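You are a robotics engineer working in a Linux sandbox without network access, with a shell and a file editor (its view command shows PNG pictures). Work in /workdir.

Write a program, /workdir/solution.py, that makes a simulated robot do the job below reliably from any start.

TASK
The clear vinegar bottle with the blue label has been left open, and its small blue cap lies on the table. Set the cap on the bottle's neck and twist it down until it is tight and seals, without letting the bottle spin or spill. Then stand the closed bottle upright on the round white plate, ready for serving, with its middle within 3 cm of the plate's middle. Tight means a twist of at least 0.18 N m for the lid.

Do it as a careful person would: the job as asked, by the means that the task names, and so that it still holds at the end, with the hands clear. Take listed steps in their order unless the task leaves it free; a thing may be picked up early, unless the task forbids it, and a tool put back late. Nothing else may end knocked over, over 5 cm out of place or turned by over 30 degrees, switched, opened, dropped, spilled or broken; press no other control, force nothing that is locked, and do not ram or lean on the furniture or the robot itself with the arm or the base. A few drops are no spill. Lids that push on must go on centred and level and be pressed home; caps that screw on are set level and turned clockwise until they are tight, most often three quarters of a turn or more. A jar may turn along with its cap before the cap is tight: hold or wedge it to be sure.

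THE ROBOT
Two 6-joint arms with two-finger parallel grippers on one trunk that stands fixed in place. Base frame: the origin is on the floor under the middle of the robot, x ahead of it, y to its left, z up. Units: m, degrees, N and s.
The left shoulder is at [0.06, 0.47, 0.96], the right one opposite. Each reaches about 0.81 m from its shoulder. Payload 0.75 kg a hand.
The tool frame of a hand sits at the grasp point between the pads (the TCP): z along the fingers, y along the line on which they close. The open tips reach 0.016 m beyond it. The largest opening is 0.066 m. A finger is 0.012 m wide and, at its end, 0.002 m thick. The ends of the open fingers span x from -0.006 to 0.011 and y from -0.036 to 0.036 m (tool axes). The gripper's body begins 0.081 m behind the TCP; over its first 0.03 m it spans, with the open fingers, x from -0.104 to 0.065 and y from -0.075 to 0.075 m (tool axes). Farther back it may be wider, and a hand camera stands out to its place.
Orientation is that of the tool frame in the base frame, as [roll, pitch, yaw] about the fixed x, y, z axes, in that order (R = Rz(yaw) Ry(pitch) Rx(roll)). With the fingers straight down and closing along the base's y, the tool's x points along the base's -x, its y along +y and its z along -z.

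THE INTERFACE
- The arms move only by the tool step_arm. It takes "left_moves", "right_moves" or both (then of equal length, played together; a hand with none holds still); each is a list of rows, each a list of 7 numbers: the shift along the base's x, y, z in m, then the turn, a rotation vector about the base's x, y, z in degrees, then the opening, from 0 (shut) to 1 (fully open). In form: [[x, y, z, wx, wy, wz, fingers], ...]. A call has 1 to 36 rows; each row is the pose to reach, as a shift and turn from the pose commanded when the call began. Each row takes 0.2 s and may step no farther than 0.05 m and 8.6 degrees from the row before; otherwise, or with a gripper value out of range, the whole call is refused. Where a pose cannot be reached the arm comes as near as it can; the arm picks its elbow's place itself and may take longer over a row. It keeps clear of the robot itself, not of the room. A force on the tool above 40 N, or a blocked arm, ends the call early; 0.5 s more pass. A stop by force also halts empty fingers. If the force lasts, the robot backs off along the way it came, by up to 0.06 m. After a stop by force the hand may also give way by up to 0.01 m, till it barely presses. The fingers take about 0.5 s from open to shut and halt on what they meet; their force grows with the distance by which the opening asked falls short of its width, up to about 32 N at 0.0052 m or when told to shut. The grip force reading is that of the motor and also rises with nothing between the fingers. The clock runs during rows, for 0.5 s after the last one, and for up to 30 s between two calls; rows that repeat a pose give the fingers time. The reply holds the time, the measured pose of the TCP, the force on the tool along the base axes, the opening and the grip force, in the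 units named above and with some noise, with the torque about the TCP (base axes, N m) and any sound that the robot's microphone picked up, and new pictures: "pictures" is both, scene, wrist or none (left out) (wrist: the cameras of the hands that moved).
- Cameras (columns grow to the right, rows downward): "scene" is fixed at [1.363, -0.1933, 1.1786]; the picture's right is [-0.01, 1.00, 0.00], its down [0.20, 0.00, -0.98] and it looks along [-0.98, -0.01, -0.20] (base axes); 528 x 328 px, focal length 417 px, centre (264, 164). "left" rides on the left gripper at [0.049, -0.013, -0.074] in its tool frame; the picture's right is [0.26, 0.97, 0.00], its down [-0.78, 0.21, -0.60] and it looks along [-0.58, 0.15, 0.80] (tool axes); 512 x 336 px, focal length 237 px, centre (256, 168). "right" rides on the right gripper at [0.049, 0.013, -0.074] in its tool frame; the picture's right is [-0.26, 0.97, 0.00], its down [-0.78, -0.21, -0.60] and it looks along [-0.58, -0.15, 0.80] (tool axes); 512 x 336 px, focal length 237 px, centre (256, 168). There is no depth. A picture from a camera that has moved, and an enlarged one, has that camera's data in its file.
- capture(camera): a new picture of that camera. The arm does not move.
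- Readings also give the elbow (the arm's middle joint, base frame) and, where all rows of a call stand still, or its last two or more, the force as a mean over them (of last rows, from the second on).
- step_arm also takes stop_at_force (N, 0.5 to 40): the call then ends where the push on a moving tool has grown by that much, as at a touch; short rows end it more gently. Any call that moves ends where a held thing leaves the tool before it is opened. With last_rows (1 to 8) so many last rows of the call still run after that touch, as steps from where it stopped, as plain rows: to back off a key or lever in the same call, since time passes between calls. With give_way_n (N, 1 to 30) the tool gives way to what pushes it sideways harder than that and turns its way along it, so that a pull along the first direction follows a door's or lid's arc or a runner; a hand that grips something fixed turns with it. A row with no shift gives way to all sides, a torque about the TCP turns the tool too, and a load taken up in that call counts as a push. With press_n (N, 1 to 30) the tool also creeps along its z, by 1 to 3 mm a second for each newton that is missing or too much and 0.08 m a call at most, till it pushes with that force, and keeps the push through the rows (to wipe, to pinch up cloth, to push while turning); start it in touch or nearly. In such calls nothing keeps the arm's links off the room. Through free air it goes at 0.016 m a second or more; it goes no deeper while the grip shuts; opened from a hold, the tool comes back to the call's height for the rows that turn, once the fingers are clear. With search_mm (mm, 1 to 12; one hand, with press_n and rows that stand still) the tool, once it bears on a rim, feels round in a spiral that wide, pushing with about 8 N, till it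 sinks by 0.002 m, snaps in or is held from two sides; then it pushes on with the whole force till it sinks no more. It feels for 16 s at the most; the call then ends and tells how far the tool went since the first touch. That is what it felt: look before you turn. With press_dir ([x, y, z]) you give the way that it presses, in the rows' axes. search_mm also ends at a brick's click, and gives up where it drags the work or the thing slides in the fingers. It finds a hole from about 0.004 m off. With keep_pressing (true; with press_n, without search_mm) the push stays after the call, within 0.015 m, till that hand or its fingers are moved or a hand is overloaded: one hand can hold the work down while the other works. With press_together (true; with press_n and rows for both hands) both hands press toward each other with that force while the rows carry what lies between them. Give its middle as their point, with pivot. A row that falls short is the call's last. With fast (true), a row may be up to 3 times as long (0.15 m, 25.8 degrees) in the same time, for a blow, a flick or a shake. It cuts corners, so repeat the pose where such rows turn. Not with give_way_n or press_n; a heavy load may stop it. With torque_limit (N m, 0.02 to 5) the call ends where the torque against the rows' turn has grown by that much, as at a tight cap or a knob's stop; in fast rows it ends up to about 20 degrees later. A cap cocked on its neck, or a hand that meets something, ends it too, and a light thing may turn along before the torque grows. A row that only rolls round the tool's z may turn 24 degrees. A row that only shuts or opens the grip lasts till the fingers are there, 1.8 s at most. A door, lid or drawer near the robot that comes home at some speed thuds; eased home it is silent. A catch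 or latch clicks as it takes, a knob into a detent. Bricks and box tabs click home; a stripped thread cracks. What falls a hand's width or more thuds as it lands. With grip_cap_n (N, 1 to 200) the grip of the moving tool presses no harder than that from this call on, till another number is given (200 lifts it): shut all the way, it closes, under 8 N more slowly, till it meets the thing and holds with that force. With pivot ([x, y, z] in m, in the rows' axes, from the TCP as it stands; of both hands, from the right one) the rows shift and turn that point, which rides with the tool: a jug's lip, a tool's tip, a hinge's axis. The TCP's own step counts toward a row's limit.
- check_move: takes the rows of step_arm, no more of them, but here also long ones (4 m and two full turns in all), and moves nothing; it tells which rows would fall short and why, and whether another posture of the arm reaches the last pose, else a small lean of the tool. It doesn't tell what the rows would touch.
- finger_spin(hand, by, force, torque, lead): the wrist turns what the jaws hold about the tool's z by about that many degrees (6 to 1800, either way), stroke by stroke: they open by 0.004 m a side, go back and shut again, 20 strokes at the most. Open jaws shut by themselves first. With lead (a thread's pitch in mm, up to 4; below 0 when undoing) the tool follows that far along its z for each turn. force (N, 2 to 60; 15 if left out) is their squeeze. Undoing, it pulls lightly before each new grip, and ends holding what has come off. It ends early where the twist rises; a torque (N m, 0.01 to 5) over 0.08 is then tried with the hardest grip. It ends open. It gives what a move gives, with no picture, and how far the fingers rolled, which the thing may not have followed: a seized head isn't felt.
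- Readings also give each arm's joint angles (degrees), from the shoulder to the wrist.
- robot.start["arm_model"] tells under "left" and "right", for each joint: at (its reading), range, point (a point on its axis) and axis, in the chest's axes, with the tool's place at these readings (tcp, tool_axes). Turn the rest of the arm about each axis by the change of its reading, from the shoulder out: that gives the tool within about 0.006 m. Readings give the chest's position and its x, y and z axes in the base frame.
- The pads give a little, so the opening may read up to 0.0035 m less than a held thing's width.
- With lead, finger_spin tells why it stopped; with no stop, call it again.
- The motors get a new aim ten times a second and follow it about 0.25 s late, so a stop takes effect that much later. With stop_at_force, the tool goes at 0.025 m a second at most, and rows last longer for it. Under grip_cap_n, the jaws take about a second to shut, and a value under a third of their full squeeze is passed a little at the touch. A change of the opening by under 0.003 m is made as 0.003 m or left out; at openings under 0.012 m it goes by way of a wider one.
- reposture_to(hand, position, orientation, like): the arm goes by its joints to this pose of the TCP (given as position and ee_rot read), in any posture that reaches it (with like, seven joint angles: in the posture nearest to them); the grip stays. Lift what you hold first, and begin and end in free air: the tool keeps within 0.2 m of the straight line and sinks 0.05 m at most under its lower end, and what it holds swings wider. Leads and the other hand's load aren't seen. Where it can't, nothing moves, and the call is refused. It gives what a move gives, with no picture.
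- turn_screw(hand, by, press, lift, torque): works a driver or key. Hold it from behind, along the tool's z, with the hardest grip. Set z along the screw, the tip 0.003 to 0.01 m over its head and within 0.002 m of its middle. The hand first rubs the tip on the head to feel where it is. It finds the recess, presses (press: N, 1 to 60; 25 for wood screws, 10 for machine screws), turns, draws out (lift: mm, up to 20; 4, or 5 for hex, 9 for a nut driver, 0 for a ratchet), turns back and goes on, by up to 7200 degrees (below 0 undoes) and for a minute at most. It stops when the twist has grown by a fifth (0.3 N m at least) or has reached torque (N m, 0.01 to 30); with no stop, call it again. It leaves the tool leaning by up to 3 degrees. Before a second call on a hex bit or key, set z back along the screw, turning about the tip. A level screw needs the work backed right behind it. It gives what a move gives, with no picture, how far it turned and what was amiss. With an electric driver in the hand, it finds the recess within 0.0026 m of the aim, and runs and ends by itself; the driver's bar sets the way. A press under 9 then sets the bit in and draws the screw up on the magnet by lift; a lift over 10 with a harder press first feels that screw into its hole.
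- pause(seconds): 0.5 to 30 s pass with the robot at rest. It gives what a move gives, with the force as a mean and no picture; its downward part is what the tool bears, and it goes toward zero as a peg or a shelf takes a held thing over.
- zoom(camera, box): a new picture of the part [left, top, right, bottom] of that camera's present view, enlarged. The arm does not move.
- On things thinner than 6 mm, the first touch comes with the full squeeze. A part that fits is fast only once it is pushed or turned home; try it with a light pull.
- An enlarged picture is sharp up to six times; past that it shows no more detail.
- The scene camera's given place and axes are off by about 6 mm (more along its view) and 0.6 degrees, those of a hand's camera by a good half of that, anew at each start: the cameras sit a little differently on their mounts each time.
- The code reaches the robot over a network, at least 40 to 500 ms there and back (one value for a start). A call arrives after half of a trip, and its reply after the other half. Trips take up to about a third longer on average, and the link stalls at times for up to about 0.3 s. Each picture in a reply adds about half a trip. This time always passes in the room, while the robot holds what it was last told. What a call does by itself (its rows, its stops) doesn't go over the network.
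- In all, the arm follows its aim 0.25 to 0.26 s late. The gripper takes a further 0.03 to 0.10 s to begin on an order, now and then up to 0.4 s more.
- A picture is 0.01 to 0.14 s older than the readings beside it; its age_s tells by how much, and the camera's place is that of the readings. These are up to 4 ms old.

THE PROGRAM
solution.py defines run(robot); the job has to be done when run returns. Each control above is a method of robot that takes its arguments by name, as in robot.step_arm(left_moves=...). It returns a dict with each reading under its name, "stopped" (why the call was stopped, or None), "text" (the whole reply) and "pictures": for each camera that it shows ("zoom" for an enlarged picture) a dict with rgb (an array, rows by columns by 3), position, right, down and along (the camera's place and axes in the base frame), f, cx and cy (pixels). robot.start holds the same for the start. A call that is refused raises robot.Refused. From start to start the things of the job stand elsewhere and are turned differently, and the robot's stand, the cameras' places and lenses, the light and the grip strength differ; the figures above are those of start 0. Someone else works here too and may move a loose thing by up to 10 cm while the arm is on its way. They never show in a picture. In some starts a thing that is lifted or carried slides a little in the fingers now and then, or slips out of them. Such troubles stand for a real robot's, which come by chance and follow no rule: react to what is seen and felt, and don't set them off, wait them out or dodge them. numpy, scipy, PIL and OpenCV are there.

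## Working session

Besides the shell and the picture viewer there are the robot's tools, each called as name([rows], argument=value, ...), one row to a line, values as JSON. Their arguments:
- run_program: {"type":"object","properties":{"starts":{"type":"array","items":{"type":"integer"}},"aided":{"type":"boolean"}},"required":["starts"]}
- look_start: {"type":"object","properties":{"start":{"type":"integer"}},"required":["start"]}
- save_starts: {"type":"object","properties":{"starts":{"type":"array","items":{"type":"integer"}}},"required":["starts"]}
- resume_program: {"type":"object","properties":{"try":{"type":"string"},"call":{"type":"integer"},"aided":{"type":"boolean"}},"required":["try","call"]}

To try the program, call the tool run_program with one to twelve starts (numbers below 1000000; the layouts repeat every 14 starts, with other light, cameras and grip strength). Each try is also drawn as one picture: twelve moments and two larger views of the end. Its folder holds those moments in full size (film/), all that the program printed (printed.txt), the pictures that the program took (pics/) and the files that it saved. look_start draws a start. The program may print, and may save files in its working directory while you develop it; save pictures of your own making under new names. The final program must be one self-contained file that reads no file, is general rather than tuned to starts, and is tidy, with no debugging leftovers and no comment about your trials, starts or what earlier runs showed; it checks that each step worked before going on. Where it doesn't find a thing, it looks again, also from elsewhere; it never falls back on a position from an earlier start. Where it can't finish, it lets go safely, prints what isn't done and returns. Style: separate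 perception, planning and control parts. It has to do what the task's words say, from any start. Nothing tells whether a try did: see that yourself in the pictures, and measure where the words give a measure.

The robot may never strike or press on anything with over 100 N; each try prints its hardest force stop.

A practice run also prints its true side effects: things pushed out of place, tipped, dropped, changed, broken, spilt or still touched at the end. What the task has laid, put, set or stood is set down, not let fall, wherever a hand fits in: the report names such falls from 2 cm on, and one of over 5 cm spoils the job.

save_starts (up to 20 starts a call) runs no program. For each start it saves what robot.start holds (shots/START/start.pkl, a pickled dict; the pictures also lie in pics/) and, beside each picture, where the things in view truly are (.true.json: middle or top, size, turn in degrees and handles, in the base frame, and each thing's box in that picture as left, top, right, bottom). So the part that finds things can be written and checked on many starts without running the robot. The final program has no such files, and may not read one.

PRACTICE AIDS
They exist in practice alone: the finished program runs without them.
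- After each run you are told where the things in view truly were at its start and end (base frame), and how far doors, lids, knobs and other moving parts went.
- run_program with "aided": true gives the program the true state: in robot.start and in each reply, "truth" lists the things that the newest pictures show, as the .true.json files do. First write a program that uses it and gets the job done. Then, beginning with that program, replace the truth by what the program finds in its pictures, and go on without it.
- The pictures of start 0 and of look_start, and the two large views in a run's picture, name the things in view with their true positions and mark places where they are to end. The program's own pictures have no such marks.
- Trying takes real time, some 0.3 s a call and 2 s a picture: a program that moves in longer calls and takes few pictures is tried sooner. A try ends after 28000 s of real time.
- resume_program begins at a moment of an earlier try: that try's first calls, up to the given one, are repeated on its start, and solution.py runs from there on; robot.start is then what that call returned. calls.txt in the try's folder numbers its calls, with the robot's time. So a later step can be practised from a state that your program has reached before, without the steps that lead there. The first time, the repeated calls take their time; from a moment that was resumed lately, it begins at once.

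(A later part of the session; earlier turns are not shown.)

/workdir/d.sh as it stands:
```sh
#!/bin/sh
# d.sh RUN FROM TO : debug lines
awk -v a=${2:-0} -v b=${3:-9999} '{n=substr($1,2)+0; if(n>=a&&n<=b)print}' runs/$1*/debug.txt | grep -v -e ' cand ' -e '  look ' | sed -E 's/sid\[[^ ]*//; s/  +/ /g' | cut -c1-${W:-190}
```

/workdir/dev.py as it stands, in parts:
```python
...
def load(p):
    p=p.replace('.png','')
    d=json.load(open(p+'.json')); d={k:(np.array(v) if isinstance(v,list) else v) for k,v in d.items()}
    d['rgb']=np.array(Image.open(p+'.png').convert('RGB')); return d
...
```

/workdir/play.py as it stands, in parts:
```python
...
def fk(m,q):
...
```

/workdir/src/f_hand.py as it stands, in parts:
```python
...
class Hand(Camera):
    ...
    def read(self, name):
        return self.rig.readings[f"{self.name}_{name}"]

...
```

```bash
cd /workdir; ./d.sh 018 35
```

```text
[36] confirm [ 0.3895 -0.2033 0.759 ] 0.6168
[36] FOUND cap right [ 0.3895 -0.2033 0.759 ] vin[0.501,-0.099,0.867]t0y27 lid[0.39,-0.2,0.759]t0y-90
[37] plate [0.4352 0.2502 0.77 ] 0.94868237
[37] FOUND plate scene [0.4352 0.2502 0.759 ] vin[0.501,-0.099,0.867]t0y27 lid[0.39,-0.2,0.759]t0y-90
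[38] move left [ 0.4997 -0.1002 0.9813] err [ -1.1 -1.3 -31.6] [0. 0. 0.] [7.0, -10.5, -13.1] [55.1, 49.0, 0.0, 71.8, -145.1, 33.1, -20.4]
[39] move left [ 0.4833 -0.0816 0.9497] err [ 0.5 -1.9 1.7] [0. 0. 0.] [18.6, -25.2, -12.6] [55.3, 44.8, 0.0, 80.0, -148.0, 36.6, -17.0]
[40] ring [ 0.4842 -0.0845 0.9693] [-3.8 1.8] 0.8563 [15.7 0.3 0.2] vin[0.491,-0.086,0.868]t5y24 lid[0.39,-0.2,0.759]t0y-90
[41] move left [ 0.4686 -0.0636 0.9537] err [0.9 0.4 0.5] [0. 0. 0.] [18.6, -25.1, -20.5] [55.4, 40.8, 0.0, 87.8, -150.2, 39.8, -14.3]
[42] ring [ 0.4693 -0.0637 0.9695] [-4.3 2. ] 0.8215 [15.7 0.3 -0.6] vin[0.477,-0.066,0.868]t6y24 lid[0.39,-0.2,0.759]t0y-90
[43] move left [ 0.4541 -0.0433 0.9538] err [-0.4 0.8 0.1] [0. 0. 0.] [17.3, -24.0, -22.5] [55.5, 37.0, 0.0, 95.4, -151.8, 43.0, -12.0]
[44] ring [ 0.4535 -0.0429 0.9686] [-4. 1.8] 0.8044 [15.8 0.2 -0.8] vin[0.461,-0.045,0.868]t6y24 lid[0.39,-0.2,0.759]t0y-90
[44] SPOT [ 0.445 -0.04 ]
[45] move left [ 0.4542 -0.0432 0.9677] err [ 0.8 -1.6 13.1] [0.6 0.7 0.1] [2.2, -2.1, -14.4] [55.8, 35.6, 0.0, 94.5, -151.7, 44.9, -12.0]
[46] move left [ 0.4542 -0.0432 0.9677] err [-0.7 0.7 8.5] [ 1. 0.5 -0. ] [3.1, -4.1, 1.9] [55.8, 35.8, 0.0, 95.3, -152.1, 45.7, -11.1]
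[47] move left [ 0.4542 -0.0432 0.9677] err [-0.6 0.5 -0.1] [-0. 0.2 -0. ] [-6.8, 11.6, -0.3] [55.8, 36.5, 0.0, 95.3, -152.0, 45.7, -11.5]
[48] ring [ 0.4533 -0.0431 0.9833] [-5.2 2.7] 0.826 [15.8 0.4 0.1] vin[0.462,-0.047,0.884]t7y24 lid[0.39,-0.2,0.759]t0y-90
[49] move left [ 0.4452 -0.0396 0.9677] err [-0.4 -1.5 -6.2] [-0.6 -0.5 -0.1] [10.9, -17.1, -17.0] [56.4, 35.9, 0.0, 97.2, -151.8, 46.0, -11.2]
[50] move left [ 0.4452 -0.0396 0.9677] err [ 0.5 -0.4 -0.4] [-0. -0.1 0.2] [11.3, -18.3, -14.8] [56.1, 35.4, 0.0, 97.4, -152.8, 46.1, -10.4]
[51] ring [ 0.4455 -0.0403 0.9832] [-4.5 2.5] 0.8235 [15.8 0.4 -0. ] vin[0.454,-0.044,0.883]t6y23 lid[0.39,-0.2,0.759]t0y-90
[52] move left [ 0.4457 -0.04 0.9603] err [0.8 2.8 6.3] [0.3 0.3 0.1] [0.6, -0.9, 1.8] [55.8, 35.4, 0.0, 98.0, -153.8, 46.9, -9.5]
[53] move left [ 0.4457 -0.04 0.9596] err [-2. -0.1 -0.7] [-0. 0.3 0.2] [-8.0, 13.4, 1.9] [56.3, 36.4, 0.0, 97.8, -153.5, 47.6, -9.7]
[54] move left [ 0.4457 -0.04 0.9519] err [-0.3 -0.3 0.6] [ 0.1 0.3 -0.1] [-8.7, 14.4, 2.7] [56.2, 37.5, 0.0, 97.3, -153.5, 48.3, -9.4]
[55] move left [ 0.4457 -0.04 0.9455] err [ 0.8 -0.5 7.1] [ 0.5 0.3 -0. ] [-8.8, 12.5, 4.9] [56.1, 37.7, 0.0, 97.1, -153.9, 48.5, -8.9]
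[56] move left [ 0.4457 -0.04 0.9456] err [ 1.3 -0.1 6.9] [0.6 0.4 0. ] [4.1, -6.1, 4.8] [56.0, 37.7, 0.0, 97.2, -154.1, 48.6, -8.5]
[56] DOWN 0.0029 vin[0.454,-0.045,0.868]t6y23 lid[0.39,-0.2,0.759]t0y-90
[57] ring [ 0.4469 -0.0405 0.9683] [-3.9 2.4] 0.8269 [15.7 0.5 0.3] vin[0.454,-0.045,0.868]t6y23 lid[0.39,-0.2,0.759]t0y-90
[58] move right [ 0.3411 -0.1579 1.14 ] err [ 2. 3.5 -5.9] [ 0.3 -0.6 0. ] [-9.0, -10.4, -7.3] [47.2, -1.4, 0.0, 80.5, 1.8, 78.2, -12.7]
[60] TOP [ 0.4464 -0.0422 0.9683] 0.404 vin[0.454,-0.044,0.868]t6y23 lid[0.39,-0.2,0.759]t0y-90
[61] move right [ 0.2962 -0.2788 1.14 ] err [ 2.7 -1.4 10. ] [-0.2 0.5 0.3] [10.6, 9.4, 8.3] [36.2, -9.9, 0.0, 83.7, 3.6, 103.4, -14.2]
[63] confirm [ 0.3895 -0.2036 0.759 ] 0.5814
[63] FOUND cap right [ 0.3895 -0.2036 0.759 ] vin[0.454,-0.044,0.868]t6y23 lid[0.39,-0.2,0.759]t0y-90
[65] move right [ 0.3895 -0.2036 1.06 ] err [-1.5 0.1 -7. ] [ 1.1 -0.7 -0.2] [-13.6, -12.0, -7.1] [38.1, 13.9, 0.0, 73.0, 2.1, 95.1, 40.5]
[66] move right [ 0.3905 -0.2036 0.911 ] err [-2. -4.3 19.3] [-1.3 1.9 0.1] [3.1, 3.2, 7.0] [37.4, 14.7, 0.0, 95.9, 2.7, 67.9, 38.9]
[67] move right [ 0.3905 -0.2036 0.911 ] err [-0.6 -1.5 -2.8] [ 0.2 -0.2 0. ] [-13.4, -10.9, 0.0] [37.5, 18.4, 0.0, 94.8, 2.8, 67.9, 39.0]
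[68] cap [ 0.3899 -0.202 0.7557] 0.8477 [ -1.6 3.3 151.6] vin[0.454,-0.044,0.868]t6y23 lid[0.39,-0.2,0.759]t0y-90
[69] move right [ 0.3909 -0.202 0.8377] err [1.3 1.3 1.4] [-0.1 0.3 0.1] [3.5, 0.4, 6.1] [38.0, 24.8, 0.0, 99.1, 2.6, 56.4, 40.2]
[70] cap [ 0.3901 -0.2018 0.7572] 0.7777 [ 2.2 -1.3 81.8] vin[0.454,-0.044,0.868]t6y23 lid[0.39,-0.2,0.759]t0y-90
[71] move right [ 0.3911 -0.2018 0.7942] err [ 1.2 2.2 -1.3] [-0.2 0.2 0. ] [4.9, 1.5, 6.4] [38.2, 30.1, 0.0, 100.8, 2.7, 49.4, 40.4]
[72] cap [ 0.3899 -0.2013 0.7584] 0.621 [ 2.4 -1.9 34.4] vin[0.454,-0.044,0.868]t6y23 lid[0.39,-0.2,0.759]t0y-90
[73] move right [ 0.3909 -0.2013 0.7704] err [-2. -0.9 0.4] [ 0.1 -0.3 0.1] [1.1, 0.2, 5.9] [38.2, 32.5, 0.0, 101.7, 2.8, 46.5, 40.4]
[74] move right [ 0.3909 -0.2013 0.7704] err [-1.2 0.2 -0.3] [-0.1 -0.2 0. ] [-10.7, -9.6, 4.8] [38.2, 32.7, 0.0, 101.6, 3.0, 46.3, 40.2]
[75] cap [ 0.39 -0.2014 0.7589] 0.624 [-0.3 -0.3 11.3] vin[0.454,-0.044,0.868]t6y23 lid[0.39,-0.2,0.759]t0y-90
[78] move right [ 0.391 -0.2008 0.8049] err [ 1.5 1.6 -1. ] [-0. 0.3 -0.6] [-2.2, -2.2, -9.4] [38.4, 28.9, 0.0, 100.3, 2.2, 51.1, 40.5]
[79] CAP IN HAND [ 0.6 -0.4 10.8] 0.5548 0.0304 vin[0.454,-0.044,0.868]t6y23 lid[0.392,-0.198,0.793]t0y-90
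[80] move right [ 0.3925 -0.1992 0.8639] err [ 2.5 1.7 -0.3] [0. 0. 0.] [-2.6, -3.0, -9.3] [38.3, 23.1, 0.0, 96.5, 2.0, 60.8, 41.0]
[81] move right [ 0.395 -0.1975 1.06 ] err [6.8 6.9 2.9] [-0.4 0.3 0.1] [-6.1, -5.6, -9.9] [38.5, 16.6, 0.0, 67.0, 1.8, 96.3, 42.4]
[82] move right [ 0.3411 -0.1579 1.14 ] err [-0.6 -2.1 16.3] [-2.2 -0.7 -0.7] [11.8, 10.6, 10.2] [46.4, -3.0, 0.0, 78.4, 3.0, 79.8, -12.2]
[83] plate [0.4352 0.2502 0.77 ] 0.94765395
[83] FOUND plate scene [0.4352 0.2502 0.759 ] vin[0.454,-0.044,0.868]t6y23 lid[0.342,-0.152,1.147]t26y-30
[83] SPOT [ 0.325 -0.11 ]
[84] move left [ 0.447 -0.0399 0.9678] err [ -0.2 0.4 -14.8] [-0.8 -1.2 -0.2] [0.9, -0.9, -15.1] [56.2, 36.8, 0.0, 97.2, -151.9, 46.1, -10.7]
[85] move left [ 0.447 -0.0399 0.9678] err [ 1.8 0.2 -9.4] [-1.3 -0.6 0. ] [-0.3, 0.0, -14.6] [55.9, 36.3, 0.0, 96.9, -152.3, 45.5, -11.3]
[86] move left [ 0.447 -0.0399 0.9678] err [-1.1 -1.7 3.8] [0. 0.2 0. ] [10.2, -14.5, -14.7] [56.3, 35.2, 0.0, 96.9, -152.1, 45.9, -11.2]
[87] ring [ 0.4451 -0.0415 0.9872] [-5.6 3.4] 0.8867 [15.7 0.3 -0.5] vin[0.455,-0.047,0.888]t8y23 lid[0.342,-0.152,1.147]t26y-29
[88] move left [ 0.4069 -0.0638 0.9678] err [-0.3 -1.2 1. ] [ 0.5 0.5 -0.1] [11.5, -18.8, -15.1] [60.6, 35.0, 0.0, 98.4, -152.5, 47.6, -10.5]
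[89] ring [ 0.4059 -0.0647 0.9848] [-6. 4.6] 0.9175 [15.9 0.3 -0.5] vin[0.414,-0.07,0.885]t8y19 lid[0.342,-0.152,1.147]t26y-29
[90] move left [ 0.3662 -0.087 0.9676] err [ 1. -0.2 23.8] [ 2.6 1.8 -0.1] [9.0, -18.4, -14.7] [64.7, 32.8, 0.0, 99.1, -153.1, 48.5, -10.0]
[91] move left [ 0.3662 -0.087 0.9676] err [-1.1 1.9 8.5] [0.6 0.3 0.1] [1.5, -1.8, -0.2] [64.7, 33.2, 0.0, 100.1, -152.8, 47.4, -10.1]
[92] move left [ 0.3662 -0.087 0.9676] err [-0.4 0.8 -3.3] [-0.3 -0. 0.1] [-5.9, 15.4, -0.4] [64.7, 34.5, 0.0, 99.8, -152.8, 47.5, -10.2]
[93] ring [ 0.3655 -0.0866 0.9801] [-3.3 1.9] 0.8985 [15.9 0.4 0.1] vin[0.369,-0.087,0.88]t5y15 lid[0.341,-0.153,1.147]t26y-29
[94] move left [ 0.3253 -0.1097 0.9676] err [ 0.9 1.4 -1.1] [ 0.2 0.1 -0.2] [-2.6, 7.3, -9.8] [69.0, 34.4, 0.0, 99.8, -152.6, 47.9, -10.2]
[95] ring [ 0.3259 -0.1085 0.9824] [-3.3 2.3] 0.9024 [15.8 0.4 0.1] vin[0.329,-0.109,0.882]t5y11 lid[0.341,-0.153,1.147]t26y-29
[96] move left [ 0.3262 -0.1083 0.9595] err [-1. -0.7 9.6] [0.5 0.4 0. ] [-2.4, 9.0, -3.7] [69.1, 34.4, 0.0, 99.7, -152.6, 48.5, -10.1]
[97] move left [ 0.3262 -0.1083 0.9617] err [-0.6 -0.8 9.2] [1.3 0.2 0.2] [1.7, -4.0, 0.2] [69.0, 34.5, 0.0, 99.7, -153.3, 49.0, -8.9]
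[97] DOWN 0.0212 vin[0.328,-0.111,0.887]t6y11 lid[0.341,-0.153,1.148]t26y-29
[98] ring [ 0.3253 -0.109 0.9867] [-3.7 3.9] 0.9567 [15.9 0.4 0.1] vin[0.328,-0.111,0.887]t6y11 lid[0.341,-0.153,1.148]t26y-29
[99] ring [ 0.3253 -0.1091 0.9867] [-3.7 4.2] 0.922 [15.9 0.5 0.1] vin[0.328,-0.111,0.886]t6y11 lid[0.341,-0.153,1.148]t26y-29
[100] move right [ 0.2542 -0.2058 1.14 ] err [1.3 0.5 6.8] [-0.6 0.7 -0.1] [7.5, 9.6, 6.0] [53.3, -17.9, 0.0, 94.5, 0.4, 82.0, -11.1]
[101] plate [0.4352 0.2502 0.77 ] 0.95087594
[101] FOUND plate scene [0.4352 0.2502 0.759 ] vin[0.328,-0.11,0.885]t6y11 lid[0.258,-0.198,1.137]t22y-24
[101] SPOT [ 0.325 -0.11 ]
[102] move left [ 0.3256 -0.1087 0.9676] err [-0.4 -0.7 -1.6] [-0.1 0.2 -0. ] [-1.4, 4.5, -15.7] [69.1, 34.5, 0.0, 99.6, -152.4, 47.6, -10.6]
[103] ring [ 0.3247 -0.1097 0.9819] [-3.4 1.8] 0.9258 [15.8 0.4 -0. ] vin[0.328,-0.109,0.882]t5y11 lid[0.258,-0.198,1.137]t22y-24
[104] move left [ 0.3253 -0.1098 0.9677] err [ 0.1 -0.3 -2. ] [-0.3 -0.4 -0.1] [-0.4, 4.2, -16.5] [69.1, 34.4, 0.0, 99.4, -151.8, 46.9, -10.7]
[105] ring [ 0.3252 -0.1104 0.9815] [-2.8 1.8] 0.9396 [15.9 0.4 -0. ] vin[0.327,-0.11,0.881]t5y11 lid[0.257,-0.199,1.137]t22y-24
[106] move left [ 0.3254 -0.1101 0.9586] err [-1. -1.5 9.2] [0.8 0.2 0.4] [-1.0, 4.1, 1.4] [69.1, 34.5, 0.0, 99.3, -152.8, 47.4, -9.7]
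[107] move left [ 0.3254 -0.1101 0.9608] err [0.5 1. 0. ] [-0. 0.2 -0.3] [1.2, -3.6, 0.6] [69.2, 35.1, 0.0, 99.5, -151.8, 47.8, -10.6]
[108] move left [ 0.3254 -0.1101 0.9538] err [-0.4 0.3 -0.8] [-0.1 -0.2 -0.1] [-3.2, 12.0, 3.1] [69.2, 36.0, 0.0, 99.5, -152.3, 48.2, -9.7]
[109] move left [ 0.3254 -0.1101 0.946 ] err [-0.6 -0.3 6.6] [0.7 0.3 0.3] [-5.5, 10.2, 4.7] [69.1, 36.5, 0.0, 99.4, -153.6, 49.3, -8.6]
[110] move left [ 0.3254 -0.1101 0.9456] err [ 0.9 -0.4 6.8] [ 0.9 0.3 -0.2] [-2.1, 7.6, 6.1] [69.1, 36.7, 0.0, 99.0, -153.0, 49.5, -8.8]
[110] DOWN 0.0028 vin[0.326,-0.11,0.868]t4y11 lid[0.257,-0.199,1.137]t22y-24
[111] ring [ 0.3263 -0.111 0.9683] [-2.2 1.5] 0.9204 [15.8 0.4 0.6] vin[0.326,-0.11,0.868]t4y11 lid[0.257,-0.199,1.137]t22y-24
[114] ring [ 0.3351 -0.1247 0.9656] [-0. -0.] 0.8162 [16.5 1.9 15.7] vin[0.331,-0.117,0.866]t0y11 lid[0.256,-0.199,1.137]t22y-24
[115] move left [ 0.3333 -0.1223 0.9491] err [ 0.4 2.6 -2.7] [-0.4 -0.1 -0.7] [-5.7, 15.5, 3.7] [68.8, 38.5, 0.0, 95.8, -151.8, 47.7, -11.2]
[116] move left [ 0.3333 -0.1223 0.9491] err [ 0.7 -1.1 -0.6] [-0.2 -0.1 0.4] [-7.1, 16.1, 3.8] [68.5, 38.6, 0.0, 95.2, -153.4, 47.0, -10.1]
[117] ring [ 0.3345 -0.1241 0.9661] [-0. -0.] 0.8279 [17.3 -0.1 0.8] vin[0.331,-0.117,0.866]t0y11 lid[0.256,-0.2,1.137]t22y-24
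[120] ring [ 0.3346 -0.1244 0.9657] [ 0.2 -1.7] 0.9125 [16.8 0.1 0.5] vin[0.331,-0.117,0.867]t0y11 lid[0.256,-0.2,1.137]t22y-24
[121] CAP IN HAND [ 0.7 -0.1 10.6] 0.5131 0.0304 vin[0.331,-0.117,0.867]t0y11 lid[0.256,-0.2,1.137]t22y-24
[123] TOP [ 0.3317 -0.122 0.9657] 0.825 vin[0.331,-0.117,0.867]t0y11 lid[0.256,-0.2,1.137]t22y-24
[124] move right [ 0.3317 -0.122 1.0492] err [ 3. 3. -6.5] [ 0.7 -0.4 -0.1] [-14.0, -15.8, -9.4] [50.4, 18.2, 0.0, 68.9, 3.5, 94.1, -15.9]
[128] friction [0.019019947586360903, 0.006162204445135813, 0.04790917055408418]
[129] CAP IN HAND [ 0.6 -0.3 10.7] 0.5067 0.0304 vin[0.331,-0.118,0.867]t0y11 lid[0.335,-0.115,1.029]t3y119
[130] move right [ 0.3313 -0.1226 1.023 ] err [-0.5 -0.4 2.3] [0.2 0.2 0.2] [13.8, 17.0, 6.2] [51.2, 16.5, 0.0, 74.1, 1.8, 90.1, -154.7]
[131] move right [ 0.3313 -0.1226 1.008 ] err [-0.2 -1. 0.1] [0. 0. 0.2] [2.5, 4.6, 8.0] [51.1, 16.6, 0.0, 77.3, 2.0, 86.7, -154.9]
[133] side [ 0.3325 -0.123 0.9662] 0.7899 vin[0.331,-0.118,0.867]t0y11 lid[0.331,-0.12,0.997]t0y119
[133] ALIGN [-0.5 -1.1 -0.4] 0.4656 [0. 0. 0.]
[134] STOP stopped in row 10 (right hand): it sank and bears again, or is held from two sides; the commanded pose is now the measured one
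[136] side [ 0.3355 -0.1214 0.9667] 0.8158 vin[0.333,-0.117,0.867]t1y11 lid[0.335,-0.117,0.981]t1y119
[136] lift 0.0143 22.207113
[137] turn 14 0.03 [ 0.335 -0.12 0.991] -141.2 0.0304
[138] turn 27 0.11 [ 0.3352 -0.1199 0.9908] -128.2 0.0304
[139] turn 36 0.07 [ 0.3351 -0.1199 0.9907] -119.4 0.0304
[140] turn 47 0.08 [ 0.3352 -0.1198 0.9903] -108.6 0.0304
[141] turn 58 0.03 [ 0.3348 -0.12 0.9901] -97.8 0.0304
[142] turn 71 0.06 [ 0.3347 -0.12 0.9898] -84.2 0.0304
[143] turn 82 0.08 [ 0.3345 -0.1199 0.9898] -72.6 0.0304
[144] turn 93 0.08 [ 0.3343 -0.12 0.9896] -61.7 0.0307
[145] turn 104 0.06 [ 0.3343 -0.1199 0.9894] -50.8 0.0307
[146] turn 116 0.06 [ 0.3342 -0.12 0.9893] -38.9 0.0307
[147] turn 128 0.08 [ 0.3345 -0.1197 0.989 ] -27.3 0.0307
[148] turn 138 0.01 [ 0.3345 -0.1198 0.9889] -16.6 0.0307
[149] turn 152 0.03 [ 0.3351 -0.1195 0.9886] -2.8 0.0307
[150] turn 165 0.08 [ 0.3347 -0.1198 0.9885] 10.3 0.0307
[151] turn 176 0.04 [ 0.3349 -0.1196 0.9882] 21.0 0.0304
[152] turn 189 0.08 [ 0.3352 -0.1197 0.9881] 34.0 0.0304
[153] turn 199 0.03 [ 0.3352 -0.1195 0.9879] 44.1 0.0304
[154] turn 213 0.08 [ 0.335 -0.1198 0.9877] 57.5 0.0304
[155] turn 223 0.11 [ 0.3348 -0.1198 0.9875] 67.9 0.0304
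[156] turn 232 0.07 [ 0.3347 -0.1198 0.9871] 77.0 0.0304
[157] turn 243 0.12 [ 0.3351 -0.1196 0.9867] 88.2 0.0304
[158] turn 251 0.21 [ 0.3345 -0.1199 0.9866] 95.7 0.0304
[159] turn 255 0.23 [ 0.3347 -0.1199 0.9865] 98.9 0.0304
[160] turn 257 0.27 [ 0.3346 -0.1199 0.9865] 101.2 0.0307
[161] turn 258 0.32 [ 0.3346 -0.1199 0.9864] 102.4 0.0307
[163] side [ 0.3355 -0.1207 0.9664] 0.7276 vin[0.333,-0.117,0.867]t1y11 lid[0.335,-0.117,0.978]t1y-140
[163] lift 0.0115 19.255102
[163] SCREWED 258.346 0.2925 0.0115
[165] move right [ 0.3344 -0.1191 1.0426] err [1.7 0.9 0.2] [0. 0. 0.] [-1.8, -3.4, -9.6] [51.4, 17.2, 0.0, 69.8, 1.1, 92.4, 103.9]
[166] move right [ 0.3361 -0.1182 1.06 ] err [ 0.2 -0.1 3.9] [-0.4 0.3 0. ] [-5.9, -6.6, -10.6] [51.4, 17.2, 0.0, 65.7, 1.1, 96.0, 103.9]
[168] ring [ 0.335 -0.1208 0.9665] [ 1.2 -1.1] 0.7003 [17.2 -0.1 -0.1] vin[0.333,-0.117,0.867]t1y11 lid[0.334,-0.117,0.978]t1y-140
[169] plate [0.4351 0.2502 0.77 ] 0.94818795
[169] FOUND plate scene [0.4351 0.2502 0.759 ] vin[0.333,-0.117,0.867]t1y11 lid[0.334,-0.117,0.978]t1y-140
[170] move right [ 0.254 -0.0975 1.14 ] err [-0.8 0.7 7.4] [-0.5 -0.8 -1.4] [6.6, 13.4, 9.5] [61.8, -13.0, 0.0, 96.5, 2.1, 55.3, -13.7]
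[171] move left [ 0.335 -0.1209 0.9883] err [ 0.5 1.7 -20.3] [-1.9 -1.4 -0.3] [2.4, -3.3, -17.6] [68.2, 35.4, 0.0, 94.9, -150.0, 41.9, -13.9]
[172] move left [ 0.335 -0.1209 0.9883] err [-0.3 -1.5 -2. ] [-0.3 0. 0.3] [-0.1, -0.8, -15.2] [68.2, 34.3, 0.0, 94.2, -151.1, 42.2, -13.6]
[173] ring [ 0.3344 -0.1222 1.0034] [ 0.3 -0.3] 0.6955 [17.1 0. -0.5] vin[0.336,-0.119,0.904]t1y11 lid[0.334,-0.118,1.015]t1y-140
[174] move left [ 0.3479 -0.0748 0.9884] err [-0.3 -1.1 7.8] [0.1 0.1 0.1] [7.6, -19.9, -13.5] [65.6, 28.4, 0.0, 103.4, -152.3, 45.4, -11.4]
[175] move left [ 0.3479 -0.0748 0.9884] err [0.4 2.1 6.5] [ 0.4 0.4 -0. ] [2.2, -3.7, 0.0] [65.4, 28.4, 0.0, 104.1, -152.8, 46.4, -10.9]
[176] move left [ 0.3479 -0.0748 0.9884] err [-1.4 0.7 -0.5] [ 0.3 -0.3 -0.3] [-6.4, 16.2, -0.7] [65.8, 29.1, 0.0, 104.0, -152.2, 46.7, -10.7]
[177] ring [ 0.3462 -0.0737 1.005 ] [0.4 0.5] 0.6732 [17.1 0. -0.4] vin[0.348,-0.072,0.906]t1y14 lid[0.347,-0.07,1.017]t1y-136
[178] move left [ 0.3603 -0.0283 0.9884] err [ 2. -2.2 -2.1] [-0.6 -0.5 0.4] [8.9, -16.8, -14.1] [62.2, 25.1, 0.0, 111.4, -154.5, 48.6, -8.5]
[179] ring [ 0.3622 -0.0306 1.0034] [ 0.6 -0.5] 0.6817 [17.1 0. -0.3] vin[0.364,-0.028,0.904]t0y16 lid[0.364,-0.028,1.015]t0y-134
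[180] move left [0.3728 0.0181 0.9884] err [1.2 0.4 4.6] [-0.5 -0.3 -0.1] [8.7, -15.3, -13.8] [59.0, 20.0, 0.0, 119.0, -154.4, 51.3, -7.8]
[181] ring [0.3739 0.0185 1.01 ] [ 0.2 -0. ] 0.6364 [17. 0.1 -0.2] vin[0.377,0.019,0.91]t0y20 lid[0.377,0.02,1.021]t0y-130
[182] move left [0.3853 0.0646 0.9885] err [-0.7 -0.8 4.4] [ 0. -0.1 -0.1] [9.2, -14.2, -13.8] [55.7, 16.6, 0.0, 125.4, -154.6, 54.6, -6.4]
[183] ring [0.3846 0.0639 1.0105] [0.5 0.4] 0.6251 [17.1 0.1 -0.2] vin[0.389,0.063,0.91]t1y24 lid[0.389,0.064,1.021]t1y-126
[184] move left [0.3978 0.111 0.9884] err [0.2 1.7 1.8] [-0.2 -0.3 0.1] [10.0, -12.7, -14.6] [52.2, 14.1, 0.0, 130.5, -151.9, 57.3, -7.3]
[185] ring [0.3978 0.113 1.0072] [1. 0.2] 0.6293 [17.2 -0. -0.5] vin[0.404,0.111,0.907]t0y30 lid[0.404,0.112,1.018]t0y-120
[186] move left [0.4106 0.1572 0.9883] err [-0.2 0.4 2.4] [-0.1 0.5 -0.1] [9.9, -12.2, -16.3] [50.8, 12.5, 0.0, 133.0, -142.9, 60.6, -12.0]
[187] ring [0.41 0.1576 1.0079] [-1. 0.5] 0.6105 [17.1 0.1 -0.3] vin[0.42,0.154,0.909]t1y40 lid[0.419,0.155,1.02]t1y-110
[188] move left [0.4229 0.2038 0.9884] err [-0.2 -1.5 1.3] [-0.6 -0.2 0.3] [9.7, -11.4, -14.2] [48.2, 10.5, 0.0, 134.6, -135.3, 61.1, -16.2]
[189] ring [0.4226 0.2022 1.0067] [-0.4 -0.2] 0.6683 [17.1 0. -0.1] vin[0.433,0.199,0.909]t1y49 lid[0.435,0.198,1.02]t1y-101
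[190] move left [0.4353 0.2502 0.9884] err [0.1 0.5 3.5] [-0.3 -0. -0.1] [11.1, -10.2, -13.6] [44.5, 9.2, 0.0, 135.6, -129.3, 62.8, -18.9]
[191] ring [0.4355 0.2505 1.0089] [-0.8 -0. ] 0.747 [17. 0.1 0.1] vin[0.449,0.247,0.912]t1y58 lid[0.451,0.246,1.023]t1y-92
[192] move right [ 0.2541 -0.0975 1.14 ] err [ 0.1 3.1 -5. ] [ 0.8 -0.2 -0.5] [-7.1, -13.9, -12.5] [62.4, -2.8, 0.0, 81.9, 0.7, 76.3, -12.4]
[193] plate [0.4404 0.2455 0.77 ] 0.8766655
[193] FOUND plate right [0.4404 0.2455 0.759 ] vin[0.449,0.247,0.912]t1y58 lid[0.451,0.247,1.023]t1y-92
[194] move right [ 0.2541 -0.0975 1.14 ] err [ 0.1 -1.5 4.4] [-0.6 -0.1 0.1] [7.2, 12.3, 8.5] [61.5, -13.9, 0.0, 98.5, 2.4, 53.2, -12.8]
[196] TOP [0.4574 0.2496 1.0089] 0.5437 vin[0.448,0.248,0.912]t1y58 lid[0.45,0.247,1.023]t1y-92
[196] OFF PLATE [16.7135 5.2967] vin[0.448,0.248,0.912]t1y58 lid[0.45,0.247,1.023]t1y-92
[197] move left [0.4571 0.251 0.9885] err [0.5 0.1 0.6] [ 0. -0.2 -0.1] [1.3, -3.5, -0.4] [43.1, 9.1, 0.0, 137.0, -133.6, 62.4, -15.7]
[198] ring [0.4577 0.2509 1.0061] [-0.7 0.3] 0.7185 [16.9 0.2 0.1] vin[0.448,0.247,0.908]t1y56 lid[0.451,0.247,1.02]t1y-94
[199] move left [0.4403 0.2457 0.9886] err [ 0.4 -0.8 0.1] [0.3 0.3 0. ] [12.0, -9.6, -14.8] [46.8, 8.4, 0.0, 138.3, -129.4, 64.5, -17.1]
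[200] ring [0.4409 0.2447 1.0055] [-1.5 0.9] 0.6977 [16.9 0.3 0.3] vin[0.432,0.241,0.908]t1y57 lid[0.434,0.242,1.019]t1y-94
[201] move right [ 0.2575 -0.0994 1.14 ] err [ 0.6 2.1 -3.5] [ 0.3 -0.2 0.2] [-8.6, -11.5, -12.1] [60.3, -3.3, 0.0, 82.9, 3.6, 75.3, -13.6]
[202] plate [0.4399 0.2454 0.77 ] 0.8506466
[202] FOUND plate right [0.4399 0.2454 0.759 ] vin[0.431,0.241,0.908]t1y57 lid[0.433,0.242,1.019]t1y-94
[203] move right [ 0.2575 -0.0994 1.14 ] err [-0.5 -0.5 3.7] [-0.2 0.2 -0.3] [8.1, 13.6, 9.6] [61.1, -13.5, 0.0, 98.0, 2.3, 53.8, -13.2]
[205] TOP [0.4395 0.2439 1.0055] 0.6297 vin[0.431,0.242,0.908]t1y57 lid[0.433,0.242,1.02]t1y-94
[205] OFF PLATE [-1.0931 -0.7991] vin[0.431,0.242,0.908]t1y57 lid[0.433,0.242,1.02]t1y-94
[206] move left [0.4386 0.2448 0.9696] err [ 0. -1.3 -0.7] [0. 0.1 0.3] [2.8, -2.8, 2.7] [46.9, 12.3, 0.0, 138.9, -131.1, 67.4, -13.3]
[207] move left [0.4386 0.2448 0.9619] err [-0.2 -0.5 0.1] [0. 0.1 0.1] [3.2, -3.7, 2.2] [46.9, 13.8, 0.0, 139.1, -131.5, 68.6, -11.9]
[208] move left [0.4386 0.2448 0.955 ] err [-0.7 0.2 1. ] [-0.2 0.1 0.1] [2.7, -2.0, 0.7] [46.9, 14.9, 0.0, 139.2, -131.8, 69.4, -11.2]
[209] move left [0.4386 0.2448 0.949 ] err [0.1 0.2 5.8] [-0.3 1.1 -0.1] [-8.5, 9.0, 8.4] [46.9, 16.0, 0.0, 139.0, -132.2, 71.1, -10.6]
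[210] move left [0.4386 0.2448 0.9478] err [ 2. -0.5 6.7] [-0.1 1.2 -0.2] [-9.5, 8.7, 11.5] [46.8, 16.3, 0.0, 138.6, -132.2, 71.1, -10.5]
[210] DOWN -0.0031 vin[0.431,0.241,0.873]t2y57 lid[0.435,0.241,0.984]t2y-94
[211] ring [0.4405 0.2442 0.9716] [-0.7 -0.1] 0.7316 [17.1 0.2 0.4] vin[0.432,0.241,0.873]t2y57 lid[0.435,0.241,0.984]t2y-94
[212] move right [ 0.2575 -0.0993 1.14 ] err [ 1.5 1.9 -3.1] [0.3 0.1 0.3] [-8.1, -13.1, -11.7] [60.3, -3.3, 0.0, 82.9, 3.5, 75.2, -13.6]
[213] plate [0.4402 0.2454 0.77 ] 0.90550625
[213] FOUND plate right [0.4402 0.2454 0.759 ] vin[0.432,0.24,0.873]t2y57 lid[0.436,0.241,0.984]t2y-94
[214] move right [ 0.2575 -0.0993 1.14 ] err [-0.8 -1.2 4.3] [-0.1 0.1 -0. ] [8.8, 12.8, 9.1] [61.3, -13.6, 0.0, 98.0, 1.8, 54.0, -12.6]
[216] TOP [0.4401 0.2364 0.9716] 0.4846 vin[0.432,0.24,0.873]t2y57 lid[0.436,0.24,0.984]t2y-93
[216] OFF PLATE [ 0.682 -9.433] vin[0.432,0.24,0.873]t2y57 lid[0.436,0.24,0.984]t2y-93
[219] move left [0.3963 0.241 0.9606] err [-0.7 -0.3 3.9] [0. 0. 0.] [8.5, -8.3, -8.2] [54.0, 10.0, 0.0, 145.1, -124.7, 72.6, -11.3]
[220] move left [0.3658 0.2442 1.16 ] err [ 2. -0.8 -3.6] [0. 0. 0.] [0.0, -0.2, -9.6] [59.4, -23.5, 0.0, 131.8, -98.8, 58.3, -61.4]
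[221] move right [ 0.2594 -0.1004 1.14 ] err [ 1.4 1.5 -3.3] [ 0.5 -0.2 0. ] [-8.4, -11.6, -12.0] [59.9, -2.9, 0.0, 82.2, 3.6, 76.2, -13.8]
[222] plate [0.4397 0.2449 0.77 ] 0.86217105
[222] FOUND plate right [0.4397 0.2449 0.759 ] vin[0.428,0.24,0.873]t0y57 lid[0.428,0.24,0.984]t0y-93
[223] move right [ 0.2594 -0.1004 1.14 ] err [-1.6 -0.8 5. ] [-0.6 0.4 -0.1] [10.0, 12.5, 9.8] [61.0, -13.9, 0.0, 98.5, 2.0, 53.3, -12.7]
[225] TOP [0.4293 0.2309 0.9745] 0.4508 vin[0.428,0.24,0.873]t0y57 lid[0.428,0.24,0.984]t0y-93
```

View /workdir/runs/018_start0/film.png

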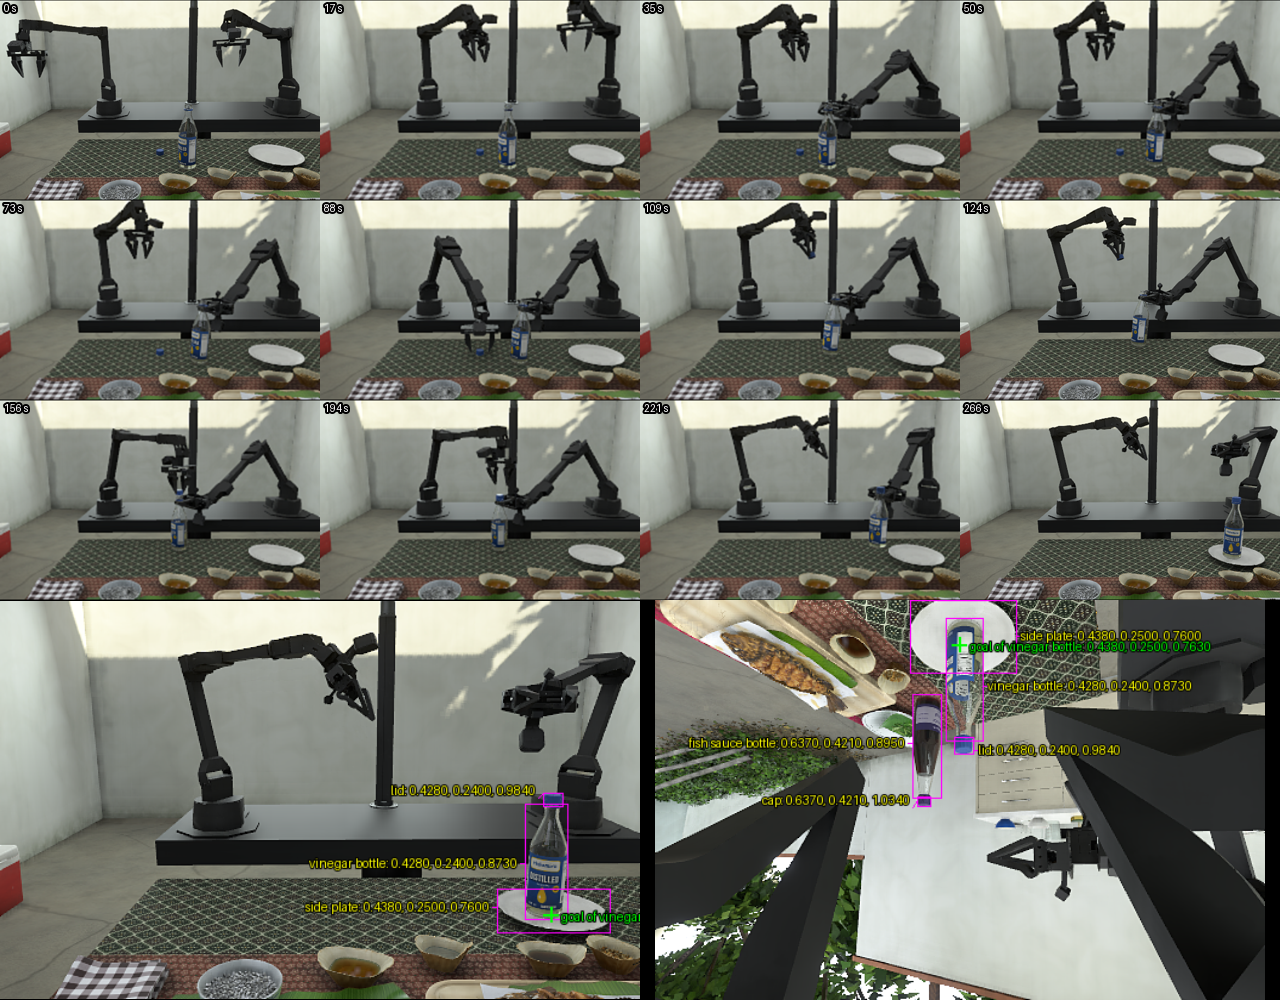

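```bash
cd /workdir; cat > t6.py <<'E'
import sys,pickle,numpy as np
from play import fk
from scipy.spatial.transform import Rotation as R
run=sys.argv[1]; s=int(run.split('start')[1].strip('/'))
st=pickle.load(open(f'shots/{s}/start.pkl','rb'))
L,N=pickle.load(open(run+'/log.pkl','rb'))
for side in ('left','right'):
    m=st['arm_model'][side]; q0=np.delete(st[side+'_joint angles'],2); rows=[]
    for i,(c,a,r) in enumerate(L):
        if side+'_joint angles' not in r: continue
        q=np.delete(r[side+'_joint angles'],2)
        if c=='step_arm' and side+'_moves' in a and 'press_n' not in a:
            J=fk(m,np.radians(q))[2]; F=np.append(r[side+'_contact_force'],r[side+'_torque']); tau=J.T@F
            z=[t['centre'][2] for t in r.get('truth',[]) if t['name'].startswith('vin')]
            loaded=side=='left' and r['left_finger_gap']<0.03 and z and z[0]>0.875
            rows.append((i+1,q-q0,tau,loaded,r[side+'_position'],q))
        q0=q
    print(side)
    for j in (0,1,2):
        for loaded in (False,True):
            for sg in (1,-1):
                v=[(t[j],np.hypot(p[0]-.06,abs(p[1]-(.47 if side=='left' else -.47)))) for i,d,t,l,p,q in rows if bool(l)==loaded and sg*d[j]>0.25]
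                if v: print(' j',j+1,'loaded' if loaded else 'free  ',sg,len(v),' '.join(f'{a:.1f}@{b*100:.0f}' for a,b in sorted(v,key=lambda x:x[1])[::max(1,len(v)//14)]))
E
python3 t6.py runs/018_start0
```

```text
left
 j 1 free   1 4 -0.1@36 -0.3@37 1.4@39 -1.3@63
 j 1 free   -1 8 0.1@28 -0.3@57 -1.0@59 -0.9@63 0.1@64 -0.9@64 -1.1@68 -1.2@72
 j 1 loaded 1 8 1.5@43 -1.4@61 -0.7@63 1.4@63 1.2@63 1.4@63 1.1@64 -0.1@64
 j 1 loaded -1 11 0.9@45 2.2@45 2.3@46 1.9@47 1.5@49 1.6@52 1.5@55 1.3@58 2.3@61 0.1@63 2.0@63
 j 2 free   1 16 2.2@36 -0.3@43 -2.8@43 -4.5@43 -2.1@43 -2.0@57 -2.6@57 -3.2@59 -1.4@63 -2.3@63 -2.8@63 -0.6@63 -1.0@63 -2.5@64 -2.9@68 -3.4@72
 j 2 free   -1 9 -0.4@28 3.1@37 3.3@39 9.0@63 9.6@64 14.7@64 13.8@67 8.9@69 8.8@72
 j 2 loaded 1 7 -0.5@43 -0.7@43 0.2@61 -0.2@62 0.1@63 -0.0@63 -0.3@64
 j 2 loaded -1 16 6.8@43 6.5@45 7.1@46 8.4@47 8.0@49 8.1@52 8.6@55 9.0@58 9.2@61 10.1@63 10.0@63 10.6@63 9.9@64 10.9@64 9.9@64 10.2@65
 j 3 free   1 7 -4.5@28 -1.0@39 -2.7@57 3.5@64 3.0@67 0.3@69 -0.3@72
 j 3 free   -1 14 5.6@36 3.7@37 0.7@43 2.3@57 1.5@59 -0.4@63 1.6@63 3.0@63 6.3@64 1.6@64 1.7@64 1.8@68 1.3@72 3.4@72
 j 3 loaded 1 18 -1.5@43 0.9@43 -0.9@45 0.7@45 1.2@46 1.9@47 1.7@49 1.6@52 1.8@55 1.8@58 -0.4@61 1.6@61 -0.7@62 2.5@63 2.2@63 -0.4@63 2.6@63 -1.2@64
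 j 3 loaded -1 4 3.5@63 6.9@63 6.0@64 6.8@65
right
 j 1 free   1 12 -0.1@33 -0.3@36 -0.7@42 -1.1@42 -0.7@42 -0.3@42 0.1@42 -0.3@42 -0.0@42 -0.1@42 -0.8@43 -0.1@44
 j 1 free   -1 10 0.2@31 -0.1@31 0.3@42 -0.2@42 0.2@42 0.7@42 0.8@42 0.3@42 0.5@45 0.5@45
 j 2 free   1 15 1.9@36 -2.7@42 2.1@42 2.2@42 1.8@42 1.6@42 2.1@42 1.3@42 1.2@42 -2.3@42 -2.6@43 -3.1@43 -2.7@45 2.0@45 2.4@45
 j 2 free   -1 15 -0.3@31 -0.2@31 -0.1@33 -0.8@42 -0.7@42 -1.2@42 -0.5@42 -0.4@42 -0.6@42 -0.8@42 4.1@43 4.0@43 -0.8@44 3.1@44 3.5@45
 j 3 free   1 16 -4.5@31 -4.7@31 -4.0@33 -5.1@42 -5.6@42 -5.8@42 -5.3@42 -4.9@42 -5.6@42 -5.4@42 -2.9@42 -1.3@42 -2.2@43 -2.9@43 -3.1@44 -5.9@44
 j 3 free   -1 16 5.7@36 5.9@42 6.0@42 5.9@42 5.7@42 6.3@42 5.9@42 4.9@42 2.9@43 3.3@43 3.9@44 6.2@45 6.0@45 6.4@45 3.2@45 4.2@45
```

```bash
cd /workdir; python3 - <<'E'
s=open('t6.py').read()
s=s.replace("tau=J.T@F","Jw=J[:3]-np.cross(J[3:].T,np.cross(J[:3,3],J[3:,3])).T; tau=Jw.T@F[:3]; tau[0]=J[:3,0]@F[:3]")
open('t6.py','w').write(s)
E
python3 t6.py runs/018_start0; python3 t6.py runs/015_start1 | head -13
```

```text
left
 j 1 free   1 4 -0.0@36 0.1@37 1.1@39 -1.5@63
 j 1 free   -1 8 0.2@28 -0.0@57 -1.1@59 -0.6@63 0.1@64 -0.7@64 -0.9@68 -1.1@72
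 j 1 loaded 1 8 1.2@43 -1.7@61 -0.6@63 1.2@63 1.0@63 1.6@63 0.9@64 -0.2@64
 j 1 loaded -1 11 1.1@45 1.9@45 2.0@46 1.7@47 1.2@49 1.4@52 1.4@55 1.2@58 2.2@61 0.1@63 1.9@63
 j 2 free   1 16 -1.5@36 -0.4@43 -1.7@43 -2.6@43 -0.9@43 -1.1@57 -2.9@57 -1.8@59 -0.4@63 -1.3@63 -0.6@63 0.5@63 0.3@63 -0.3@64 -0.3@68 -0.8@72
 j 2 free   -1 9 2.9@28 3.1@37 1.7@39 8.1@63 8.0@64 9.7@64 9.3@67 5.1@69 7.6@72
 j 2 loaded 1 7 -0.9@43 -1.0@43 1.5@61 -0.1@62 1.7@63 -0.7@63 1.3@64
 j 2 loaded -1 16 4.1@43 4.0@45 4.2@46 4.9@47 4.5@49 4.5@52 5.0@55 5.5@58 5.8@61 6.4@63 6.2@63 7.4@63 6.6@64 9.6@64 7.9@64 8.6@65
 j 3 free   1 7 -1.2@28 -2.6@39 -3.0@57 -1.5@64 -1.6@67 -3.5@69 -2.8@72
 j 3 free   -1 14 1.9@36 3.7@37 2.5@43 3.2@57 2.9@59 0.6@63 3.9@63 4.3@63 4.7@64 3.9@64 4.1@64 4.3@68 3.9@72 3.8@72
 j 3 loaded 1 18 -1.8@43 -1.8@43 -1.0@45 -1.8@45 -1.6@46 -1.5@47 -1.9@49 -2.0@52 -1.8@55 -1.8@58 -1.3@61 -1.8@61 -0.6@62 -1.2@63 -1.8@63 -0.9@63 -0.6@63 -2.1@64
 j 3 loaded -1 4 5.1@63 6.3@63 4.0@64 5.1@65
right
 j 1 free   1 12 -0.1@33 -0.3@36 -0.7@42 -1.2@42 -0.7@42 -0.3@42 0.1@42 -0.3@42 -0.0@42 -0.1@42 -0.8@43 -0.2@44
 j 1 free   -1 10 0.2@31 -0.1@31 0.3@42 -0.3@42 0.2@42 0.8@42 0.9@42 0.4@42 0.6@45 0.5@45
 j 2 free   1 15 -1.6@36 -2.8@42 -0.6@42 -0.5@42 -1.1@42 -2.4@42 -0.9@42 -2.0@42 -2.2@42 -3.2@42 -3.1@43 -3.6@43 -2.5@45 -1.8@45 -1.1@45
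 j 2 free   -1 15 3.2@31 3.5@31 2.9@33 2.4@42 1.5@42 2.1@42 1.7@42 1.5@42 1.6@42 1.4@42 5.1@43 4.6@43 3.1@44 1.7@44 3.1@45
 j 3 free   1 16 -1.0@31 -1.0@31 -1.0@33 -2.0@42 -3.5@42 -2.5@42 -3.2@42 -3.0@42 -3.4@42 -3.2@42 -3.0@42 -2.2@42 -2.8@43 -3.4@43 -2.6@44 -1.9@44
 j 3 free   -1 16 2.2@36 3.2@42 3.3@42 3.1@42 1.7@42 3.2@42 2.6@42 1.6@42 3.9@43 4.0@43 2.5@44 2.4@45 2.5@45 2.7@45 2.7@45 2.6@45
left
 j 1 free   1 2 -0.0@36 -0.0@40
 j 1 free   -1 7 -0.2@28 2.3@40 -0.3@41 -0.2@43 0.3@48 0.2@52 -0.5@56
 j 1 loaded 1 1 1.3@56
 j 1 loaded -1 3 -0.3@60 -0.2@62 -0.3@64
 j 2 free   1 7 -1.7@36 -2.4@40 -1.1@41 -1.5@43 -0.6@48 -0.4@52 -0.4@56
 j 2 free   -1 2 3.3@28 1.8@40
 j 2 loaded 1 12 0.2@60 1.9@60 0.7@62 1.7@62 0.5@64 1.4@64 0.5@66 1.5@66 1.0@68 2.0@68 2.1@69 1.5@70
 j 2 loaded -1 15 5.7@56 6.5@56 7.9@56 8.2@56 8.6@56 8.9@60 8.9@60 9.0@60 9.4@62 7.9@62 9.5@62 9.6@64 10.0@64 10.0@66 9.7@66
 j 3 free   1 3 -0.9@28 -2.7@40 -2.3@40
 j 3 free   -1 6 1.6@36 2.2@41 2.0@43 2.8@48 3.5@52 3.5@56
 j 3 loaded 1 1 -0.1@56
 j 3 loaded -1 33 4.3@56 5.8@56 5.5@60 4.6@60 4.2@62 5.5@62 5.9@62 5.0@64 5.3@64 4.2@66 6.4@66 5.8@66 5.6@68 4.8@68 5.7@69 7.1@70 6.2@71
```

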